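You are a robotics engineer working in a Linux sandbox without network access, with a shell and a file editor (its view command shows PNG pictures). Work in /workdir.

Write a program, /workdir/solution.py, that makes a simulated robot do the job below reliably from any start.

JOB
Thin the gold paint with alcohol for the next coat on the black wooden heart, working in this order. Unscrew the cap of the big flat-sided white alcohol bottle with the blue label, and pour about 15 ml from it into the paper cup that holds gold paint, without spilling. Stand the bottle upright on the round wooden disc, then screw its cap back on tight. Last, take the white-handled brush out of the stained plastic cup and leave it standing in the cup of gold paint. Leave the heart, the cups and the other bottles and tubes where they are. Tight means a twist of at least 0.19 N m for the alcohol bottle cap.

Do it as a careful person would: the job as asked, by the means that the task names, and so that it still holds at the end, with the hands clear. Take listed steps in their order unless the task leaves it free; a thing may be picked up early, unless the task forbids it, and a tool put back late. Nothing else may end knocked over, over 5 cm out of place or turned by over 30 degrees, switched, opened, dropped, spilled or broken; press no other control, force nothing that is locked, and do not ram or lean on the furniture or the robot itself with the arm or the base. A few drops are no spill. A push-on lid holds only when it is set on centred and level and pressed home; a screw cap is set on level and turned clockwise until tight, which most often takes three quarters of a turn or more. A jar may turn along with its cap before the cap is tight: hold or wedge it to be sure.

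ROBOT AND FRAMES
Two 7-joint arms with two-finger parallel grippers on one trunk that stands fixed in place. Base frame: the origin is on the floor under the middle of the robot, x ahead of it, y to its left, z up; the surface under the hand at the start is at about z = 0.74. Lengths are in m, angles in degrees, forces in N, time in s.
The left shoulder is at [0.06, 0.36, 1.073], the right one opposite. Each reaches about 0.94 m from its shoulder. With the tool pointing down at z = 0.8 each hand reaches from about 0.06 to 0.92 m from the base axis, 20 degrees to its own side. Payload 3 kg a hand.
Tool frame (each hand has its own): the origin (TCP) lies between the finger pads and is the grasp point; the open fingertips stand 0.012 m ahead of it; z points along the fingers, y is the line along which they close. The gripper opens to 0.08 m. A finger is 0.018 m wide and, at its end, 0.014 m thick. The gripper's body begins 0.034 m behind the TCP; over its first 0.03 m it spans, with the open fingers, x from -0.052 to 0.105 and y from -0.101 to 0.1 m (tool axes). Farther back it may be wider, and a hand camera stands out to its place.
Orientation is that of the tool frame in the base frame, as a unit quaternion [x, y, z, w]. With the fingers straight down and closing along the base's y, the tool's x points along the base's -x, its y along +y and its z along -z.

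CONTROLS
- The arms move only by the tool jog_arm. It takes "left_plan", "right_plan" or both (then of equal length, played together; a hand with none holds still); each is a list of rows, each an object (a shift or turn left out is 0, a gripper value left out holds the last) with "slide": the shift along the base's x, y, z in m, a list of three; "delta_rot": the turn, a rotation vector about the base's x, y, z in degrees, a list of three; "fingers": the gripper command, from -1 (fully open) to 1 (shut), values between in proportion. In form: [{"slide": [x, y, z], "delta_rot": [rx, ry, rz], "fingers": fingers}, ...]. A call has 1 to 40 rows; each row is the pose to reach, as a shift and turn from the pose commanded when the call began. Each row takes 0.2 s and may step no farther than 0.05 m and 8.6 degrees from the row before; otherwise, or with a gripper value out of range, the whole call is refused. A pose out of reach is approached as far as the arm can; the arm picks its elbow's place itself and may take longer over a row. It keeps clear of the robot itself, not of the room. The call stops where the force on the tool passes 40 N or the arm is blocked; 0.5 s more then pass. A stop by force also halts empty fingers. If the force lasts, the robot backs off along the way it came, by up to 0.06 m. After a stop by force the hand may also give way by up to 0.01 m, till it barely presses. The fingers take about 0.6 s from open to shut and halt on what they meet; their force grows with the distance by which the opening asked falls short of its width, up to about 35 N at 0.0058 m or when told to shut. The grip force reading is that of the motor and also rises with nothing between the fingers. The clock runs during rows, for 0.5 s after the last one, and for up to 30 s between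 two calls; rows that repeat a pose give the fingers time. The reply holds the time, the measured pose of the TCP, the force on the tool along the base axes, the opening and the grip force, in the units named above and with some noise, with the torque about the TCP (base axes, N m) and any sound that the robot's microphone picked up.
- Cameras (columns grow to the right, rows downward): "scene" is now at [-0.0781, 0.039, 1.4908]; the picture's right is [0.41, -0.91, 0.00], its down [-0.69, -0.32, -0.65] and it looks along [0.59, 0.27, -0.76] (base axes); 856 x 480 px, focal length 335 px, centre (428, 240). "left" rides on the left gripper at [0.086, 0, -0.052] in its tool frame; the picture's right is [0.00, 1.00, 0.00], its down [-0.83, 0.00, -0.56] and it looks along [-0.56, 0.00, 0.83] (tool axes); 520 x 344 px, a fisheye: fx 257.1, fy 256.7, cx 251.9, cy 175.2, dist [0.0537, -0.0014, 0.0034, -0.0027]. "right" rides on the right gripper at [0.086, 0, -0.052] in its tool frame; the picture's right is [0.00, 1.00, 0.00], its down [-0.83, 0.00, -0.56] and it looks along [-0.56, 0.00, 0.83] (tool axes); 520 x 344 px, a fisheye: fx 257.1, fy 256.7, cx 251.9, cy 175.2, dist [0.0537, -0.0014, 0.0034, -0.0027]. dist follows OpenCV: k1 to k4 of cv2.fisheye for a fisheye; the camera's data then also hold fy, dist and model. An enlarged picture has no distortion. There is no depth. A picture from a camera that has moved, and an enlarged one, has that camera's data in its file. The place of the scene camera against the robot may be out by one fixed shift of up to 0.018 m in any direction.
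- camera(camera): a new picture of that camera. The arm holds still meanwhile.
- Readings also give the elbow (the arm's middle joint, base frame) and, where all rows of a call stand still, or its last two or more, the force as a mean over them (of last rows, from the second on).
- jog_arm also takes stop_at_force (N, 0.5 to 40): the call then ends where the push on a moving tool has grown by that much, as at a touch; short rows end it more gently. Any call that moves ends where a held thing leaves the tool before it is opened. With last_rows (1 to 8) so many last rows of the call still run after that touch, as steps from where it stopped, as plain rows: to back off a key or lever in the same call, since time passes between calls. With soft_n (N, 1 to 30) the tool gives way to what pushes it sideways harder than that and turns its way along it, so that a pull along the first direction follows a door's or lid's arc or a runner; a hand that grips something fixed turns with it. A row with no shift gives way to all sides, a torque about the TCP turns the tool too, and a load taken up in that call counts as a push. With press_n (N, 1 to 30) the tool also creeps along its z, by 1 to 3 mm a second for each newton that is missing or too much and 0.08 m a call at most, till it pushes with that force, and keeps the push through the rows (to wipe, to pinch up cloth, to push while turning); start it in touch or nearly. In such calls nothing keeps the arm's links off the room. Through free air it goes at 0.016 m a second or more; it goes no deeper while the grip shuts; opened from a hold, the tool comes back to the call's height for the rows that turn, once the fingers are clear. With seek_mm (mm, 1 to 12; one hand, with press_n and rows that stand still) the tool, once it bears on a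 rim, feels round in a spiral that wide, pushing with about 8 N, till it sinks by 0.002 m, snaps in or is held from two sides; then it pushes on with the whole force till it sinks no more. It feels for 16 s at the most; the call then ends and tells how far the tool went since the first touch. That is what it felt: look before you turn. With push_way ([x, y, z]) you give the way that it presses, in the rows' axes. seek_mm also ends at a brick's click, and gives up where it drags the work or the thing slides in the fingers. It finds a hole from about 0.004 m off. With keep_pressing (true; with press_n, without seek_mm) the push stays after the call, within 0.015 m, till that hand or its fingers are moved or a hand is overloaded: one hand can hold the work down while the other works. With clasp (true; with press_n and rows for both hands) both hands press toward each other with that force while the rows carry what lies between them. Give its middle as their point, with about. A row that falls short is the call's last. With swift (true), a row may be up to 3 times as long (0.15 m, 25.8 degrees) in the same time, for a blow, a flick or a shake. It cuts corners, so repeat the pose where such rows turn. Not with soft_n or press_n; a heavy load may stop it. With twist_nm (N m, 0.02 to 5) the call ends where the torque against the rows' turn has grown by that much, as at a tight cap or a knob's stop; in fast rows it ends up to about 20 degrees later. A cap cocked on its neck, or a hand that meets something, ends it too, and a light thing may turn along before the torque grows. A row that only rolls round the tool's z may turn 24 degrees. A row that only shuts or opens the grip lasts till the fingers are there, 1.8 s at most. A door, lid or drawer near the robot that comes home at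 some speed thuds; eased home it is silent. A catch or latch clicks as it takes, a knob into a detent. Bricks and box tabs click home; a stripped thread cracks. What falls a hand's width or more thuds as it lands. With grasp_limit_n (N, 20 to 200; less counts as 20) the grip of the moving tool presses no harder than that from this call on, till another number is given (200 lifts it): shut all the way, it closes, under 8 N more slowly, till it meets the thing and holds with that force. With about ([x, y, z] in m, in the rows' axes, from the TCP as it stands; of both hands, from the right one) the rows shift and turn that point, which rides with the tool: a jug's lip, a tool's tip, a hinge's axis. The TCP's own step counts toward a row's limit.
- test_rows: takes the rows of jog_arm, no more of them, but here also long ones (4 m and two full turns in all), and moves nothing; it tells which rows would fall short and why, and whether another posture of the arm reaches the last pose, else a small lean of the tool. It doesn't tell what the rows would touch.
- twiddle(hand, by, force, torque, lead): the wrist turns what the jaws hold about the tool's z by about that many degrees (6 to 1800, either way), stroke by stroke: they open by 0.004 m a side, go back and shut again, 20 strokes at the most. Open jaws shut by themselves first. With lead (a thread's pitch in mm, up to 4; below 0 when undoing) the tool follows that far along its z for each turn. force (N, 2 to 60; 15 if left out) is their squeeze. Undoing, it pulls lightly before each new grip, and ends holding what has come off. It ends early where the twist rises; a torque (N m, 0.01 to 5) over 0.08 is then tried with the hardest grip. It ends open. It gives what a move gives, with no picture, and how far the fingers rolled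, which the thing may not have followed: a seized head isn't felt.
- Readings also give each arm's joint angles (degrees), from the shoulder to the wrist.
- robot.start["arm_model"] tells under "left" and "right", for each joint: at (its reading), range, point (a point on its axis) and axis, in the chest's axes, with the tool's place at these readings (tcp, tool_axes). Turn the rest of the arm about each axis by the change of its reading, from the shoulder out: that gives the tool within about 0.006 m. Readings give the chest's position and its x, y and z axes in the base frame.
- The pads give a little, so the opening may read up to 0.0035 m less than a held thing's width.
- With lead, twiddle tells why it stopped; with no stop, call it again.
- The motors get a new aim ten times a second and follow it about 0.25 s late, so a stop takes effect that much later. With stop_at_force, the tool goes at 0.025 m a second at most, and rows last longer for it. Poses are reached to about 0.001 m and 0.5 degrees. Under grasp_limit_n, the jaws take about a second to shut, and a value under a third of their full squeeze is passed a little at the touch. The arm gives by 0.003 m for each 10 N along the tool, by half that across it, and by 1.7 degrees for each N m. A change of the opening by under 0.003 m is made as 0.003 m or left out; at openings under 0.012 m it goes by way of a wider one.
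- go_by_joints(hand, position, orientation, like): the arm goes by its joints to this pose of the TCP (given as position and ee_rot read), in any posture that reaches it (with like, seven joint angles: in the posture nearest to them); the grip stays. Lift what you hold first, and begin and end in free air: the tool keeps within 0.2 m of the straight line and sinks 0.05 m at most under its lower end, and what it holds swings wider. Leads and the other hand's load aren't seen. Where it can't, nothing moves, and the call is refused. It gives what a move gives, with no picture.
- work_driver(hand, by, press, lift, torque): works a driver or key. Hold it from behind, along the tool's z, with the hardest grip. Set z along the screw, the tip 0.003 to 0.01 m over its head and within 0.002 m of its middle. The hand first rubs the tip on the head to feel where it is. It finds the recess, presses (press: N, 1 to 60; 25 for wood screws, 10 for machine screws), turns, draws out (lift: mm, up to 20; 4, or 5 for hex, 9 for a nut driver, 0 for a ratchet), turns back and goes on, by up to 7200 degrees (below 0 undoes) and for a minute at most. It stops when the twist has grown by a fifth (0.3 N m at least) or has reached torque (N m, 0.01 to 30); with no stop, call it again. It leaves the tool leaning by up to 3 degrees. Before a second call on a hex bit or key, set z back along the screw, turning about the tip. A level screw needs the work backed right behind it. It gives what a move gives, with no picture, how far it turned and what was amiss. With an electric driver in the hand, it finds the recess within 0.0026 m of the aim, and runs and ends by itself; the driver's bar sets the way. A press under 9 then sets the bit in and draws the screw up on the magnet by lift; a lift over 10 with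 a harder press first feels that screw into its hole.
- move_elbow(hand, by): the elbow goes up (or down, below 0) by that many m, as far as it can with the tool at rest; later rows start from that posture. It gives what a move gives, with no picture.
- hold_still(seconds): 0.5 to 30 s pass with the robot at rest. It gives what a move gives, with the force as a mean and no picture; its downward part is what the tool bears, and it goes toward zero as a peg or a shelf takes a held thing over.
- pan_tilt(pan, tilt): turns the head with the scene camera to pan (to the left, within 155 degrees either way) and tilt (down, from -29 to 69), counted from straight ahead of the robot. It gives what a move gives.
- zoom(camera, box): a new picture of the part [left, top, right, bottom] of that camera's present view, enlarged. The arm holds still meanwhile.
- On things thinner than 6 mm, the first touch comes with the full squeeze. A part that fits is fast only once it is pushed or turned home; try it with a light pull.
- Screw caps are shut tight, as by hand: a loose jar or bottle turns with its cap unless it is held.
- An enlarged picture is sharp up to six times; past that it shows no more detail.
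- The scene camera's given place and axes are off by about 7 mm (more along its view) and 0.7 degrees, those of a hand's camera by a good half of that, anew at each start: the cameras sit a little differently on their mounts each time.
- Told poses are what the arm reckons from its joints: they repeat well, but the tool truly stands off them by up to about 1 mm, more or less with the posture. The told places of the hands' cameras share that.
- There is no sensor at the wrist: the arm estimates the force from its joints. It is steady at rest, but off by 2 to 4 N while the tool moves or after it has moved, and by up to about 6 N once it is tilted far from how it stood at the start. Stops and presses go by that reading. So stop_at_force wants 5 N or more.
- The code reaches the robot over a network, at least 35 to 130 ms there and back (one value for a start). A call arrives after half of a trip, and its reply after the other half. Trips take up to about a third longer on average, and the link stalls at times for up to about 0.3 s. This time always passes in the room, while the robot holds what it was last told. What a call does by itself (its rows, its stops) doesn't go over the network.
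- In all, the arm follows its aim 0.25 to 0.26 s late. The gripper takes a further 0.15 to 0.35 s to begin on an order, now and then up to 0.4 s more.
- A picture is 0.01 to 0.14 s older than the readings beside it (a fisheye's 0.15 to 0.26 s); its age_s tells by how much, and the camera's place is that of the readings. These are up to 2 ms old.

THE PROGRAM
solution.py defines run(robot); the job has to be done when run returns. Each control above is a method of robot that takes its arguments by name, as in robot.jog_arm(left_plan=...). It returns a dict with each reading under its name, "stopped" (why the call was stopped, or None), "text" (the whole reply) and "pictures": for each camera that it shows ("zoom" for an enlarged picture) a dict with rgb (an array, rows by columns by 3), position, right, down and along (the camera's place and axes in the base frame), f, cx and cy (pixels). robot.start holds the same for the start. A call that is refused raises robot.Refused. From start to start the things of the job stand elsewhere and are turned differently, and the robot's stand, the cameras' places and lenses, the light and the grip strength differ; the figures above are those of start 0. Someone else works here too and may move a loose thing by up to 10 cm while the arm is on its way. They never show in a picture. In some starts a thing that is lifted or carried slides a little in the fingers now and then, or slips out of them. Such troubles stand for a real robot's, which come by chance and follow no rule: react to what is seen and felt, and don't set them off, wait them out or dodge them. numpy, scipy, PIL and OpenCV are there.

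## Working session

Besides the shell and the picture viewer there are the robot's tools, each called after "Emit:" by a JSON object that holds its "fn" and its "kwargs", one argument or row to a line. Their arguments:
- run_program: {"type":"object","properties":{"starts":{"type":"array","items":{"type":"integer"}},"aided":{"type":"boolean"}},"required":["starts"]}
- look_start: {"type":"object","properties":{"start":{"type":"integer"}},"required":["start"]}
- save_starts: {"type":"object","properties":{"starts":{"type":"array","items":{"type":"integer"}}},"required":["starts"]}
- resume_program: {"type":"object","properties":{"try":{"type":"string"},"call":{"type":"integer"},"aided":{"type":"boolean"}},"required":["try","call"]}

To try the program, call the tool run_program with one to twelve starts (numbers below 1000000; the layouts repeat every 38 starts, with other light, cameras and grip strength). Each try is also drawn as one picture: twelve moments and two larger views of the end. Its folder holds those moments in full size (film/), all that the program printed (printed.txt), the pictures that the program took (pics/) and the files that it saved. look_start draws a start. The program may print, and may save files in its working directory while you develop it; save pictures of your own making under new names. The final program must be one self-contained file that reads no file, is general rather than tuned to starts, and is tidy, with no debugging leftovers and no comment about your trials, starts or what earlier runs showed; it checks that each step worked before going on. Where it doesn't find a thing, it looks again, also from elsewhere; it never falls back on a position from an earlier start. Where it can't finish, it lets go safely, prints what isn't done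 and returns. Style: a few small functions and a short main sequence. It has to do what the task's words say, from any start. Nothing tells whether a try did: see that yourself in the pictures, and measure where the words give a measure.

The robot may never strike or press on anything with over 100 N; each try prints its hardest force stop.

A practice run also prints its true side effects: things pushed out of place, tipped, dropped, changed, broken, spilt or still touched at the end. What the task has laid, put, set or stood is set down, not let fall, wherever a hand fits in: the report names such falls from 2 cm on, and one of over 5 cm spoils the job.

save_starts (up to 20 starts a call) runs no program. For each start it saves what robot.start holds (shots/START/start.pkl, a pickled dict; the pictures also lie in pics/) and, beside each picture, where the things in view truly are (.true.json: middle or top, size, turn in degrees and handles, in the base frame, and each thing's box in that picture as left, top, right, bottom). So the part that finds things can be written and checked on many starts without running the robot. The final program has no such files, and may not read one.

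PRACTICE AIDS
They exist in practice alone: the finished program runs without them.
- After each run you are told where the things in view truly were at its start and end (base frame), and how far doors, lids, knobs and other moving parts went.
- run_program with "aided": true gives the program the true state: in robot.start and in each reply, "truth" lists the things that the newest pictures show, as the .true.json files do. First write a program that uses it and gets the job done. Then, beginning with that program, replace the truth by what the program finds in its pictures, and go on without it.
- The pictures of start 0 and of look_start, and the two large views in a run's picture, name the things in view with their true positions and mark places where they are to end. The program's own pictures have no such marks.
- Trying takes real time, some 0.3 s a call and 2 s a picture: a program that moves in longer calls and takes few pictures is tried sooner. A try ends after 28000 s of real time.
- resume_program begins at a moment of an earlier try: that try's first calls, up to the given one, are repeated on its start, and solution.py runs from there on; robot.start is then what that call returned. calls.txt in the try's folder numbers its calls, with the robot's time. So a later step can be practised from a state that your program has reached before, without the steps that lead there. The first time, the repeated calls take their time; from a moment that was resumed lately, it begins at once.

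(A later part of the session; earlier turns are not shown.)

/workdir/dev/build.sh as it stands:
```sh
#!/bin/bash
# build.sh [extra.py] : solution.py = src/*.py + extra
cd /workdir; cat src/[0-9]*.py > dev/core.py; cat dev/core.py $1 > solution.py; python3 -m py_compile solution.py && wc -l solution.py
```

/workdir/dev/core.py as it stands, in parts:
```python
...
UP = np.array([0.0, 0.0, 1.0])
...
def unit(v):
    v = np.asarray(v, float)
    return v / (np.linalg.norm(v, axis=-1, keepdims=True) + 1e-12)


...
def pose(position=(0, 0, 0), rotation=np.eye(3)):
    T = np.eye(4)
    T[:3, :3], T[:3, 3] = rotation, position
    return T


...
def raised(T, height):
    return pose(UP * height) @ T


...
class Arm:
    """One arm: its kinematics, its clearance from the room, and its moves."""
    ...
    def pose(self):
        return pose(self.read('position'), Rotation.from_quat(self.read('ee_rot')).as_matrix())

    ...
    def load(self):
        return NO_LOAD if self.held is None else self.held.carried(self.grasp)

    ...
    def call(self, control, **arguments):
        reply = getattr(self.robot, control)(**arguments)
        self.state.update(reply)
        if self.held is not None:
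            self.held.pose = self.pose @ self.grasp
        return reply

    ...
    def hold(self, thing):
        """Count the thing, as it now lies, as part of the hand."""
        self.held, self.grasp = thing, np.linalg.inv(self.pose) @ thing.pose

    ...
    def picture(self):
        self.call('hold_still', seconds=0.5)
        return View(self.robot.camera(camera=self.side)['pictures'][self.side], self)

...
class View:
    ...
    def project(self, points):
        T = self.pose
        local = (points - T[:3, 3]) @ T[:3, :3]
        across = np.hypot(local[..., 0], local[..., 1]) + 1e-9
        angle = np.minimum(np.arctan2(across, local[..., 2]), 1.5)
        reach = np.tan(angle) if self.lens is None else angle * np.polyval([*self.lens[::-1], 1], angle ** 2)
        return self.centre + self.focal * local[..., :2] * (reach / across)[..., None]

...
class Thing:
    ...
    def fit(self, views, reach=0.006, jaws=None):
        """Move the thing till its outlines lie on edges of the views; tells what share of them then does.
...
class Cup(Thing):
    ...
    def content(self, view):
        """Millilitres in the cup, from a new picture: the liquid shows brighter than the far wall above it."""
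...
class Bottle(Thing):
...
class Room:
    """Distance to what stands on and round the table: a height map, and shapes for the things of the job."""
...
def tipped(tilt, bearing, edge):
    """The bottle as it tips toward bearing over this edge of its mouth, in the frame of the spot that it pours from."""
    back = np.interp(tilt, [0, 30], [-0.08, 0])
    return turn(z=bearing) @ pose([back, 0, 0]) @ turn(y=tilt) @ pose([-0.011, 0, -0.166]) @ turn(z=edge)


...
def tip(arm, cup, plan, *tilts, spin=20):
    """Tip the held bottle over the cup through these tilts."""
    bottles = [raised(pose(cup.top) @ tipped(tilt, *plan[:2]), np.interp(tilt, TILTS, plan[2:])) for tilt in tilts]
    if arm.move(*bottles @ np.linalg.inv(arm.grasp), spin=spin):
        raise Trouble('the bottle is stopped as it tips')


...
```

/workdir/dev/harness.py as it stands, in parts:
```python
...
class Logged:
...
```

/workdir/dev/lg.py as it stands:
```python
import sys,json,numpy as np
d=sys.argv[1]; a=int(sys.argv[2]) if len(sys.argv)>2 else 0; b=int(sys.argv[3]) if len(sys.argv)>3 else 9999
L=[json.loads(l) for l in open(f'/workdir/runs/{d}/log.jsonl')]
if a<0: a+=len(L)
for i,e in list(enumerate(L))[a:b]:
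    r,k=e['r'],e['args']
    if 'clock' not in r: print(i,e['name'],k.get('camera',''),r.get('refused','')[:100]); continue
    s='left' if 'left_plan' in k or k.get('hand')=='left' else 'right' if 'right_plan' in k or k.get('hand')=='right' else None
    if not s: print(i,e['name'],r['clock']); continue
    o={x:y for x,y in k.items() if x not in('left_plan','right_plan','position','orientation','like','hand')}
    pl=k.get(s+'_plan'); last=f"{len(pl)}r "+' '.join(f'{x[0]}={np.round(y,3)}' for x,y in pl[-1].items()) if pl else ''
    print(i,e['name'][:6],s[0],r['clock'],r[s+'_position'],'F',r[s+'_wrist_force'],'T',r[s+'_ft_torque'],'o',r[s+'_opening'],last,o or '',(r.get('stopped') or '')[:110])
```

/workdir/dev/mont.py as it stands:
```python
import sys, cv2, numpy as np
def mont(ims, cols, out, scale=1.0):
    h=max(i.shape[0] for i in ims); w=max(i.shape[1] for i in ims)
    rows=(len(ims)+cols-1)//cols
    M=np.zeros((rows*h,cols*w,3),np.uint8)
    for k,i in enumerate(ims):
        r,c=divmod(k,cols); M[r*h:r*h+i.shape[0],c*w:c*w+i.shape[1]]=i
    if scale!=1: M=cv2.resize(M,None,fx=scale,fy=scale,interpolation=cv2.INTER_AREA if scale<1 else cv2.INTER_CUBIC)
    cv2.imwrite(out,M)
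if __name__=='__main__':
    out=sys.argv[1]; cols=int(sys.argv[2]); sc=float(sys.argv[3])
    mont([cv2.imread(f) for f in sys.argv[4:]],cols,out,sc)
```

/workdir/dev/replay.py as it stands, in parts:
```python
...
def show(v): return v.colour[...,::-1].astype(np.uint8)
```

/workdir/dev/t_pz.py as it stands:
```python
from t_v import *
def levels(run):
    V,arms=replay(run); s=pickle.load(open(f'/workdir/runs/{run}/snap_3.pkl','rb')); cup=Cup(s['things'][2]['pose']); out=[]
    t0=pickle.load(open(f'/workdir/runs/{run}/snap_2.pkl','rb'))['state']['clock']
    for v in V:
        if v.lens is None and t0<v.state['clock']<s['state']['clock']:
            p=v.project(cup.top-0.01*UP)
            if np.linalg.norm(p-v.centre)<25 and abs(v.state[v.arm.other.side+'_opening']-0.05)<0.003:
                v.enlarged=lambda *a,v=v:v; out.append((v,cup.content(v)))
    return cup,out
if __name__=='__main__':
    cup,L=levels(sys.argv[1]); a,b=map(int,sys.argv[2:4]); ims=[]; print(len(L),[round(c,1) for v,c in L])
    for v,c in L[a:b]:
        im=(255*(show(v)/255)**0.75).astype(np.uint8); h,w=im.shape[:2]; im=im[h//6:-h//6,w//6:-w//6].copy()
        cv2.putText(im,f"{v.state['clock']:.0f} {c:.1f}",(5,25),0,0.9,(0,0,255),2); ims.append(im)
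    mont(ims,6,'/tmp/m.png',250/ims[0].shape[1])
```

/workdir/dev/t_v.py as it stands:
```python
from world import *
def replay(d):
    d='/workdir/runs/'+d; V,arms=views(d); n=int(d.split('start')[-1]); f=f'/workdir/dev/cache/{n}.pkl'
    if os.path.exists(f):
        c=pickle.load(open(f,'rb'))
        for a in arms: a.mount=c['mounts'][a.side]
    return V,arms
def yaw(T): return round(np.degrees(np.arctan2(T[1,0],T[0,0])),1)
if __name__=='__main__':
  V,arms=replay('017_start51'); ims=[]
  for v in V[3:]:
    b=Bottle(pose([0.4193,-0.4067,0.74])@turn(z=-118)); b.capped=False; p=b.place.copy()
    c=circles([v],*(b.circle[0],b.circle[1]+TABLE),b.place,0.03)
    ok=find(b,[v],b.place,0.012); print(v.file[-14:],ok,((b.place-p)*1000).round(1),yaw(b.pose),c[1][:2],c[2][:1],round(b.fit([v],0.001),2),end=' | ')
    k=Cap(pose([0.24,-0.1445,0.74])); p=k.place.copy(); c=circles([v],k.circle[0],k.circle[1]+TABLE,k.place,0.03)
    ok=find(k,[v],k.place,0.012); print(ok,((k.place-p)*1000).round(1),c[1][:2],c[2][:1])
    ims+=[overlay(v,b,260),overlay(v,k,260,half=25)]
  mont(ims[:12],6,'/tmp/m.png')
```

View /tmp/m.png

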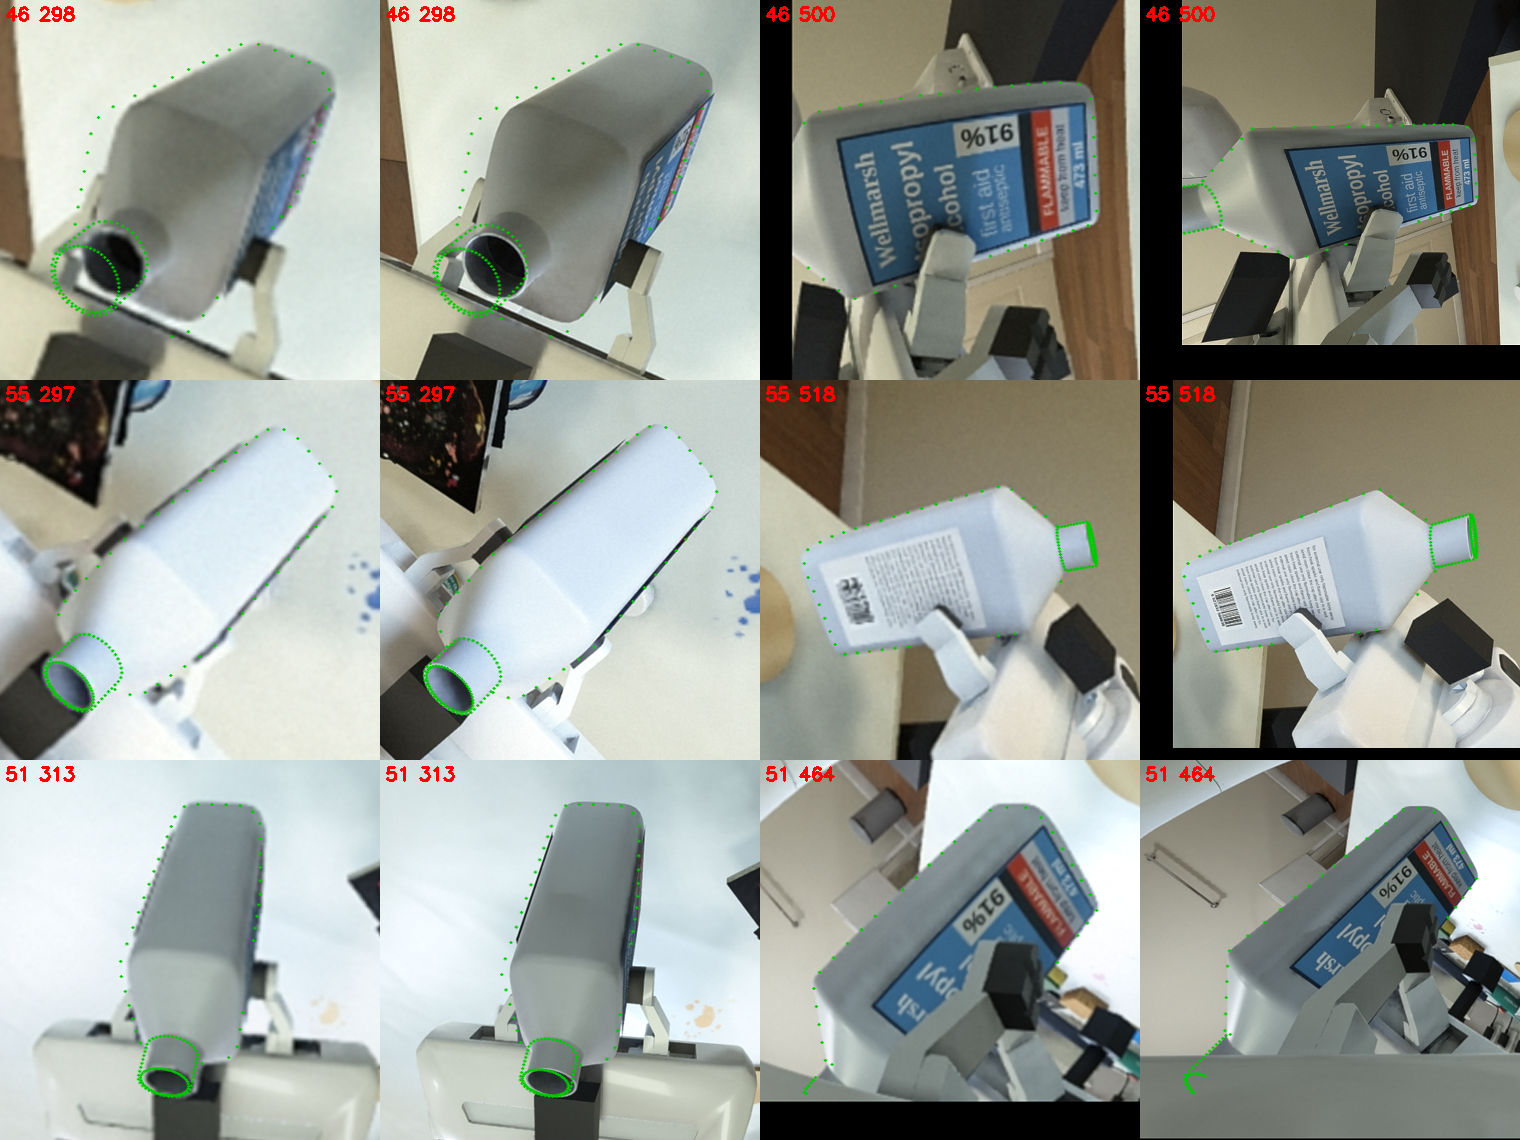

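```bash
cd /workdir; sed -i 's/if np.linalg.norm(p-v.centre)<25 and/if np.linalg.norm(p-np.array(v.grey.shape[::-1])\/2)<25 and/' dev/t_pz.py; /tmp/py t_pz.py 024_start51 -24 999
```

```text
36 [np.float64(11.5), np.float64(11.2), np.float64(11.2), np.float64(10.9), np.float64(11.2), np.float64(11.2), np.float64(11.2), np.float64(11.2), np.float64(11.2), np.float64(11.2), np.float64(11.2), np.float64(11.2), np.float64(11.5), np.float64(11.5), np.float64(11.2), np.float64(10.9), np.float64(10.9), np.float64(12.4), np.float64(8.7), np.float64(9.3), np.float64(9.0), np.float64(18.2), np.float64(19.5), np.float64(19.5), np.float64(21.9), np.float64(22.9), np.float64(24.3), np.float64(24.3), np.float64(22.6), np.float64(19.2), np.float64(20.9), np.float64(20.2), np.float64(20.2), np.float64(30.0), np.float64(31.4), np.float64(31.0)]
```

View /tmp/m.png

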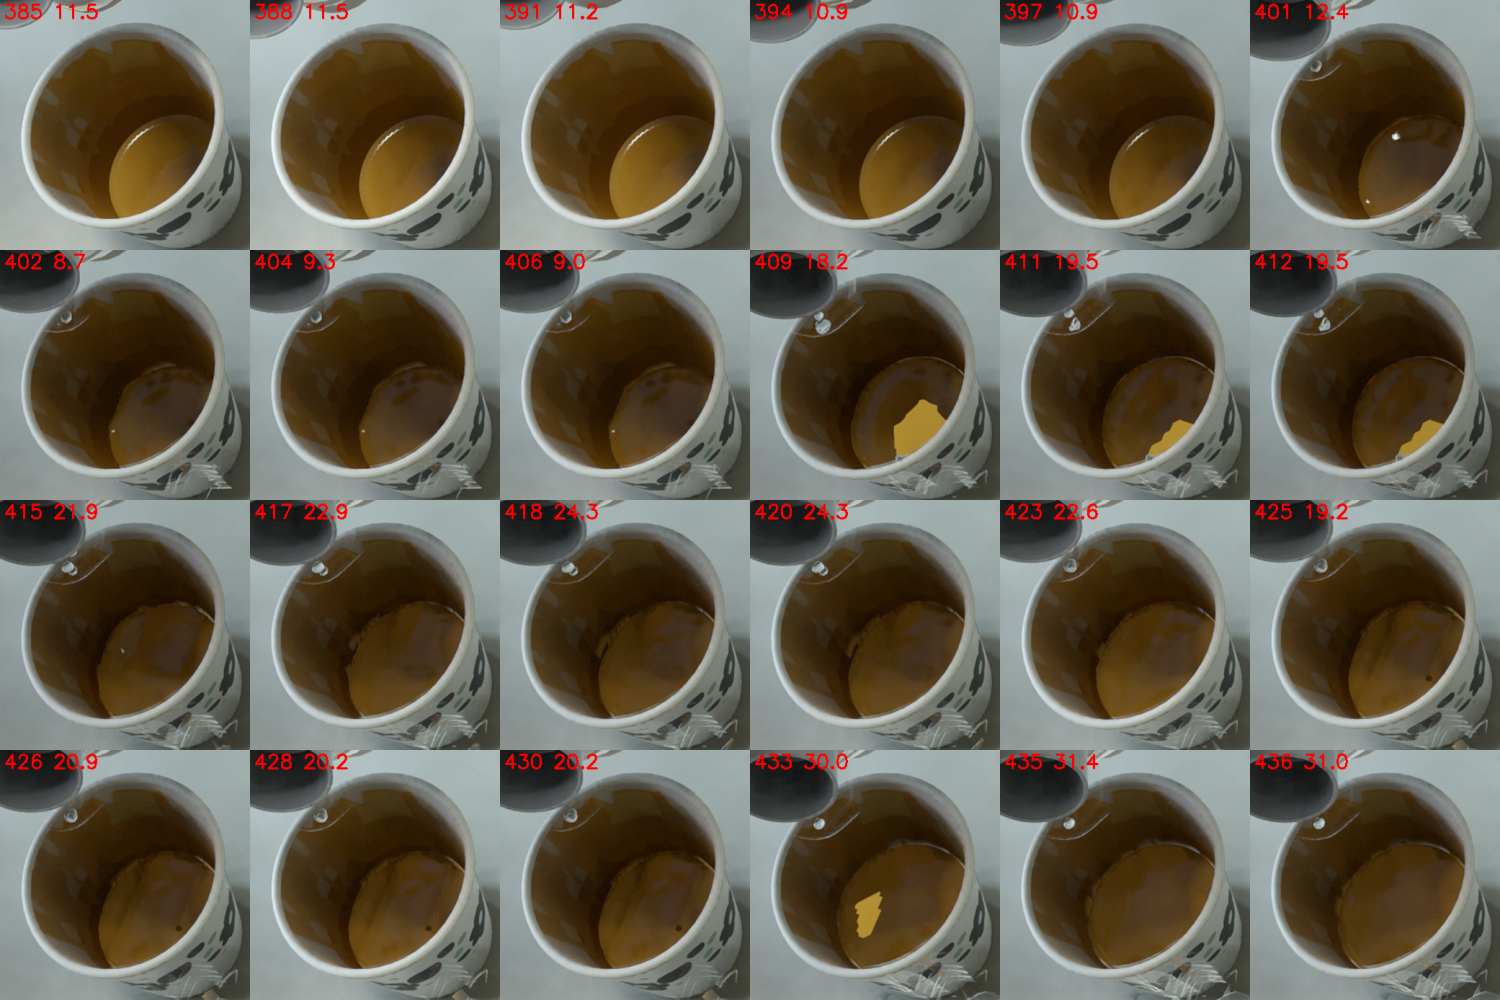

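```bash
cd /workdir; cat > dev/t_pz2.py <<'EOF'
from t_pz import *
ims=[]
for r in sys.argv[1:]:
    cup,L=levels(r)
    for v,c in L[-12:]:
        im=(255*(show(v)/255)**0.75).astype(np.uint8); im=cv2.resize(im,(250,250),interpolation=cv2.INTER_AREA)
        cv2.putText(im,f"{r[-2:]} {v.state['clock']:.0f} {c:.1f}",(5,20),0,0.7,(0,0,255),2); ims.append(im)
mont(ims,6,'/tmp/m.png')
EOF
/tmp/py t_pz2.py 024_start43 024_start55 024_start38
```

```text
(no output)
```

View /tmp/m.png

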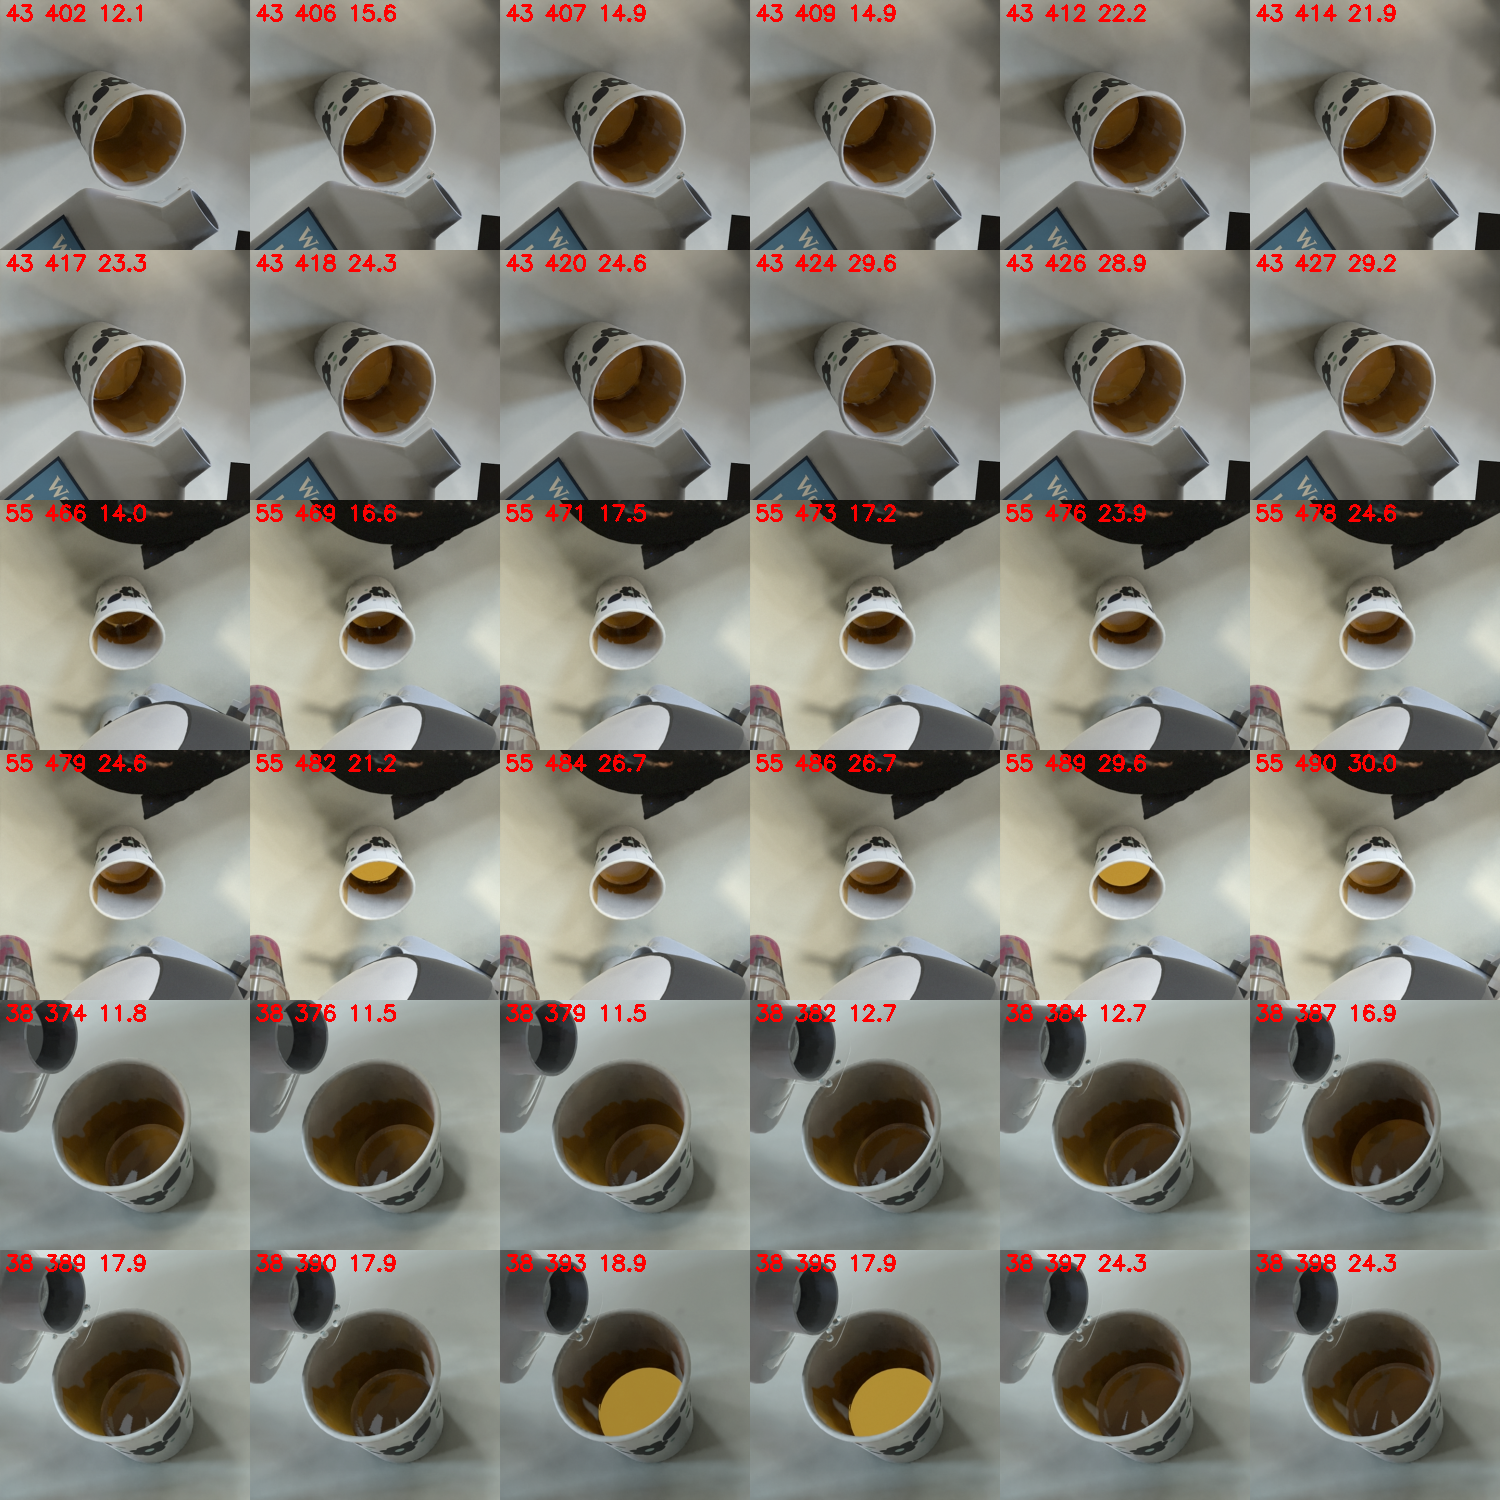

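```bash
cd /workdir; awk '$2>392 && $2<412' runs/024_start51/calls.txt; python3 dev/lg.py 024_start51 | awk '($3>392 && $3<412)||($4>392 && $4<412)' | cut -c1-220 | head -20; python3 - <<'EOF'
import json
L=[json.loads(l) for l in open('/workdir/runs/024_start51/log.jsonl')]
t=0
for i,e in enumerate(L):
    t=e['r'].get('clock',t)
    if 396<t<407: print(i,e['name'],t,e['args'].get('box'),e['args'].get('camera'), len(e['args'].get('right_plan',[])))
EOF
```

```text
198 394.2 s jog_arm
199 394.3 s zoom
200 394.4 s zoom
201 397.4 s jog_arm
202 397.5 s zoom
203 397.6 s zoom
204 400.7 s jog_arm
205 400.7 s zoom
206 402.3 s hold_still
207 402.4 s zoom
208 404.0 s hold_still
209 404.1 s zoom
210 405.7 s hold_still
211 405.8 s zoom
212 405.9 s zoom
213 408.9 s jog_arm
214 409.0 s zoom
215 410.6 s hold_still
216 410.7 s zoom
198 jog_ar r 394.2 [0.4339, 0.0814, 0.8606] F [0.7, -1.3, -3.1] T [0.11, 0.1, -0.04] o 0.0505 12r s=[ 0.001 -0.     0.002] d=[-1.618  2.558 -0.102]  
201 jog_ar r 397.4 [0.434, 0.0809, 0.8616] F [1.2, -1.5, -3.4] T [0.18, 0.2, -0.18] o 0.0505 12r s=[0.001 0.    0.001] d=[-1.202  2.004 -0.028]  
204 jog_ar r 400.7 [0.4358, 0.0819, 0.8614] F [-0.4, -1.2, -3.9] T [0.22, -0.02, -0.07] o 0.0505 12r s=[0.001 0.001 0.   ] d=[-1.421  2.36   0.127]  
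206 hold_still 402.3
208 hold_still 404.0
210 hold_still 405.7
213 jog_ar r 408.9 [0.4362, 0.0822, 0.8623] F [0.7, -1.6, -3.5] T [0.17, 0.09, -0.28] o 0.0505 12r s=[0.    0.001 0.001] d=[-1.442  2.377  0.022]  
215 hold_still 410.6
201 jog_arm 397.4 None None 12
202 zoom 397.4 [208, 87, 296, 175] left 0
203 zoom 397.4 [154, 0, 303, 148] left 0
204 jog_arm 400.7 None None 12
205 zoom 400.7 [208, 87, 296, 175] left 0
206 hold_still 402.3 None None 0
207 zoom 402.3 [208, 87, 296, 175] left 0
208 hold_still 404.0 None None 0
209 zoom 404.0 [208, 87, 296, 175] left 0
210 hold_still 405.7 None None 0
211 zoom 405.7 [208, 87, 296, 175] left 0
212 zoom 405.7 [155, 0, 303, 148] left 0
```

```bash
cd /workdir; cat > dev/x_calm.py <<'EOF'


import sys,pickle; sys.path.insert(0,'/workdir/dev'); from harness import Logged
def run(robot):
    robot=Logged(robot); s=pickle.load(open('/workdir/runs/024_start51/snap_3.pkl','rb'))
    state=dict(s['state'],**robot.start); room=Room(); arms=[Arm(robot,state,side,room) for side in('right','left')]; arms[0].other,arms[1].other=arms[::-1]
    for a,(i,g,m) in zip(arms,s['held']): a.mount=m
    arm=arms[0]; cup=Cup(s['things'][2]['pose']); plan=np.array([30,35]+[0.034]*11)
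    view=arm.other.picture()
    b=Bottle(raised(pose(cup.top)@tipped(75.3,30,35),0.034)); arm.hold(b)
    def read(tag,waits):
        print(tag,end=': ')
        for w in waits:
            if w: arm.call('hold_still',seconds=w)
            print(f"{state['clock']:.0f}={cup.content(view):.1f}",end=' ')
        print()
    read('stay',[3,3,6,12]); arm.picture()
    tip(arm,cup,plan,60); read('back60',[0,2,4,8]); arm.picture()
    tip(arm,cup,plan,*[85]*4,60,spin=12); read('sip85,60',[0,1,1,2,2,4,8])
    tip(arm,cup,plan,*[85]*4,77,spin=12); read('sip85,77',[0,1,1,2,2,4,8,16])
    tip(arm,cup,plan,*[85.5]*4,77,60,45,30,spin=12); read('sip85.5,30',[0,1,2,4,8]); arm.picture()
    tip(arm,cup,plan,20,10,0); read('up',[0,4]); arm.picture()
EOF
dev/build.sh dev/x_calm.py
```

```text
1656 solution.py
```

Emit:
{"fn": "resume_program", "kwargs": {
  "try": "024_start51",
  "call": 210
}}

```text
start 51: the program crashed; ended at 553 s after 65 calls; force stops 1, the hardest at 48 N; side effects: alcohol bottle tipped; spilled 60 ml or g; alcohol bottle is still touched; something was spilt; picture: runs/025_start51/film.png
truly, at the start (base frame, m): alcohol bottle middle [0.93, 0.114, 0.823], turned 92.0 degrees; gold paint cup middle [0.499, 0.133, 0.768], turned 99.0 degrees; round blank middle [0.35, -0.15, 0.743], turned -14.0 degrees; art brush middle [0.822, 0.133, 0.814], turned 179.0 degrees; gold paint flip lid middle [0.532, -0.154, 0.836], turned to -0.0 degrees (shut 0.0, open 150.0); pearl paint flip lid middle [0.557, -0.098, 0.836], turned to -0.0 degrees (shut 0.0, open 150.0); gold paint cap middle [0.532, -0.154, 0.824], turned -1.0 degrees; pearl paint cap middle [0.557, -0.098, 0.824], turned -5.0 degrees; gold paint bottle middle [0.532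, -0.154, 0.784], turned -1.0 degrees; pearl paint bottle middle [0.557, -0.098, 0.784], turned -5.0 degrees; red paint tube middle [0.623, 0.16, 0.83], turned 173.0 degrees; texture paste tube middle [0.68, 0.189, 0.837], turned 169.0 degrees; red stir stick middle [0.577, 0.046, 0.791], turned -20.0 degrees; portion cup middle [0.694, -0.17, 0.766], turned 161.0 degrees; tube cap middle [0.623, 0.16, 0.751], turned 173.0 degrees; red paint cup middle [0.585, 0.061, 0.768], turned -6.0 degrees
truly, at the end (base frame, m): alcohol bottle middle [0.434, 0.097, 0.78], turned 152.0 degrees; gold paint cup middle [0.508, 0.137, 0.768], turned 98.0 degrees; round blank middle [0.35, -0.15, 0.743], turned -14.0 degrees; art brush middle [0.822, 0.133, 0.814], turned 179.0 degrees; alcohol bottle cap middle [0.388, -0.018, 0.747], turned -42.0 degrees; red stir stick middle [0.577, 0.046, 0.791], turned -20.0 degrees; red paint tube middle [0.623, 0.16, 0.83], turned 173.0 degrees; texture paste tube middle [0.68, 0.189, 0.837], turned 169.0 degrees; red paint cup middle [0.585, 0.061, 0.768], turned -6.0 degrees; tube cap middle [0.623, 0.16, 0.751], turned 173.0 degrees; tube cap middle [0.68, 0.189, 0.754], turned 169.0 degrees; pearl paint bottle middle [0.557, -0.098, 0.784], turned -5.0 degrees; pearl paint cap middle [0.557, -0.098, 0.824], turned -5.0 degrees; pearl paint flip lid middle [0.557, -0.098, 0.836], turned to -0.0 degrees (shut 0.0, open 150.0); silver stir stick middle [0.732, 0.104, 0.791], turned 87.0 degrees; silver paint cup middle [0.714, 0.105, 0.768], turned -14.0 degrees
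truly, parts that move: gold paint flip lid turns from 0 (shut) to 150 (open) degrees: -0 at the start, -0 to -0 on the way, -0 at the end; pearl paint flip lid turns from 0 (shut) to 150 (open) degrees: -0 at the start, -0 to -0 on the way, -0 at the end; box lid turns from 0 (shut) to 170 (open) degrees: -0 at the start, -0 to -0 on the way, -0 at the end
stay: 411=8.7 415=9.0 422=9.3 434=9.0 
back60: 437=10.9 440=10.9 444=11.2 453=10.9 
sip85,60: 460=13.0 462=13.4 463=13.4 466=13.4 469=13.4 474=13.4 482=13.7 
sip85,77: 486=15.6 488=16.9 490=15.9 492=16.2 495=16.2 500=15.9 509=15.3 525=14.9 
sip85.5,30: 532=9.3 534=10.2 537=10.9 542=11.2 550=11.8 
  stopped: jog_arm stopped in row 3 (right hand): the force on the tool passed its limit at 48 N (the readings are from after the stop); the commanded pose is now the me
Traceback (most recent call last):
  File "solution.py", line 1656, in run
    tip(arm,cup,plan,20,10,0); read('up',[0,4]); arm.picture()
    ~~~^^^^^^^^^^^^^^^^^^^^^^
  File "solution.py", line 1392, in tip
    raise Trouble('the bottle is stopped as it tips')
<run_path>.Trouble: the bottle is stopped as it tips
```

```bash
cd /workdir; cat > dev/t_z.py <<'EOF'
import sys,json,glob,cv2,numpy as np
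from mont import mont
d='/workdir/runs/'+sys.argv[1]; a,b=map(int,sys.argv[2:4]); kind=sys.argv[4] if len(sys.argv)>4 else 'zoom'
L=[json.loads(l) for l in open(d+'/log.jsonl')]
files=sorted(glob.glob(d+'/pics/*.png'),key=lambda f:int(f.split('/')[-1].split('_')[0]))
pics=[i for i,e in enumerate(L) if e['name'] in('camera','zoom') and 'refused' not in e['r']]; files=dict(zip(pics,files[-len(pics):]))
ims=[]
for i in [i for i in pics if L[i]['name']==kind][a:b]:
    im=cv2.imread(files[i]); im=(255*(im/255)**0.75).astype(np.uint8); j=max(k for k in range(i) if 'clock' in L[k]['r'])
    if kind=='zoom': im=cv2.resize(im,(250,250),interpolation=cv2.INTER_AREA)
    cv2.putText(im,f"{L[j]['r']['clock']}",(5,20),0,0.7,(0,0,255),2); ims.append(im)
mont(ims,6 if kind=='zoom' else 3,'/tmp/m.png')
EOF
/tmp/py t_z.py 025_start51 0 30; cp /tmp/m.png /tmp/m1.png;  /tmp/py t_z.py 025_start51 0 30 camera
```

```text
(no output)
```

View /tmp/m1.png

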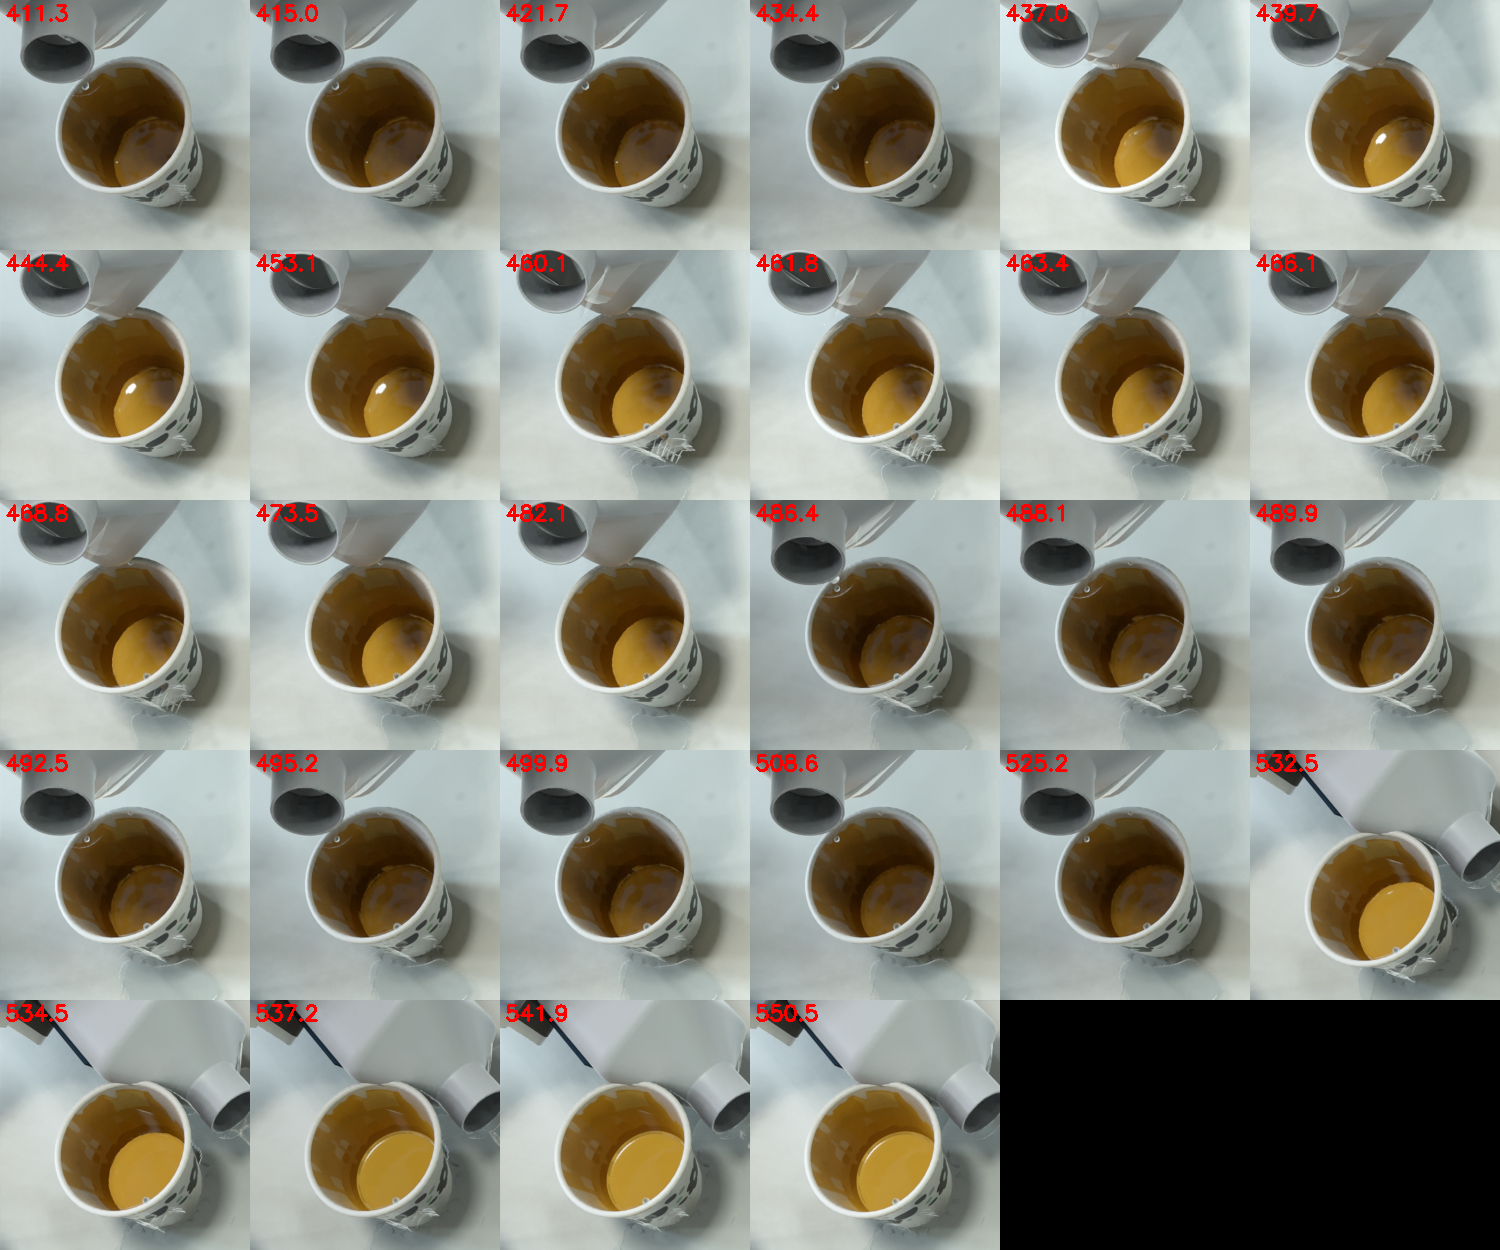

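View /tmp/m.png

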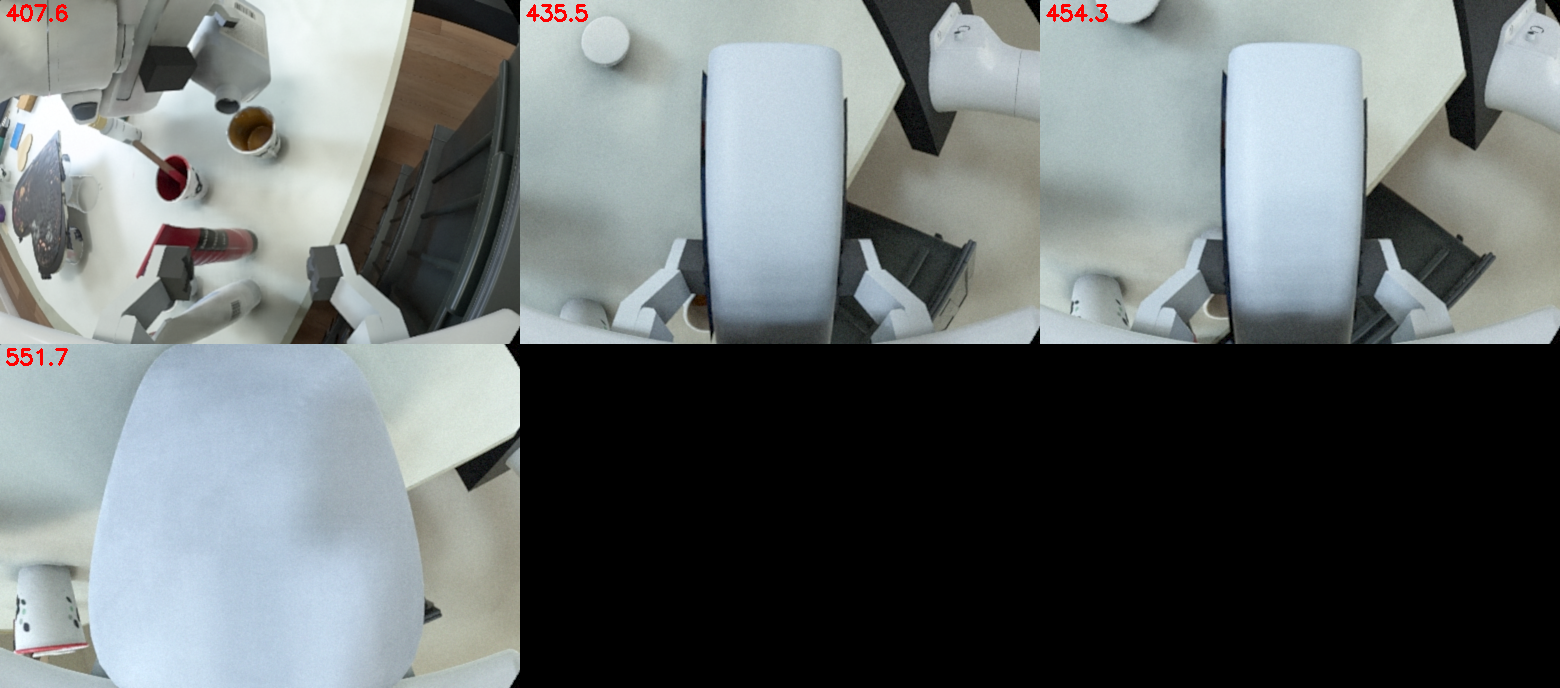

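```bash
cd /workdir; cat > dev/t_pz3.py <<'EOF'
from t_v import *
ims=[]
for run in sys.argv[1:]:
    V,arms=replay(run); s=pickle.load(open(f'/workdir/runs/{run}/snap_3.pkl','rb')); cup=Cup(s['things'][2]['pose']); print(run,'paint',s['things'][2].get('paint'),end=' ')
    n=0
    for v in V:
        if v.lens is None and v.state['clock']>s['state']['clock']:
            p=v.project(cup.top-0.01*UP)
            if np.linalg.norm(p-np.array(v.grey.shape[::-1])/2)<110 and n<2:
                v.enlarged=lambda *a,v=v:v; c2=copy.deepcopy(cup); c2.fit([v],0.004); c=c2.content(v); n+=1
                sl=np.degrees(np.arcsin(unit(v.eye-cup.top)[2])); print(f"t={v.state['clock']:.0f} slope {sl:.0f} {c:.1f}",end='; ')
                im=(255*(show(v)/255)**0.75).astype(np.uint8); im=cv2.resize(im,(375,375),interpolation=cv2.INTER_AREA)
                cv2.putText(im,f"{run[-2:]} {v.state['clock']:.0f} {c:.1f}",(5,20),0,0.7,(0,0,255),2); ims.append(im)
    print()
mont(ims,4,'/tmp/m.png')
EOF
/tmp/py t_pz3.py 024_start{51,43,46,55,38,69}
```

```text
024_start51 paint 11.162255801694306 t=826 slope 60 35.5; t=828 slope 60 35.1; 
024_start43 paint 12.72429409327348 t=739 slope 17 58.1; t=1026 slope 45 30.0; 
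024_start46 paint 11.162255801694306 t=862 slope 45 26.7; t=878 slope 45 26.4; 
024_start55 paint 13.672164892941845 t=842 slope 44 27.1; 
024_start38 paint 10.235625493347321 t=691 slope 60 26.7; 
024_start69 paint 13.35531771594049 t=660 slope 45 26.4; t=676 slope 45 27.1; 
```

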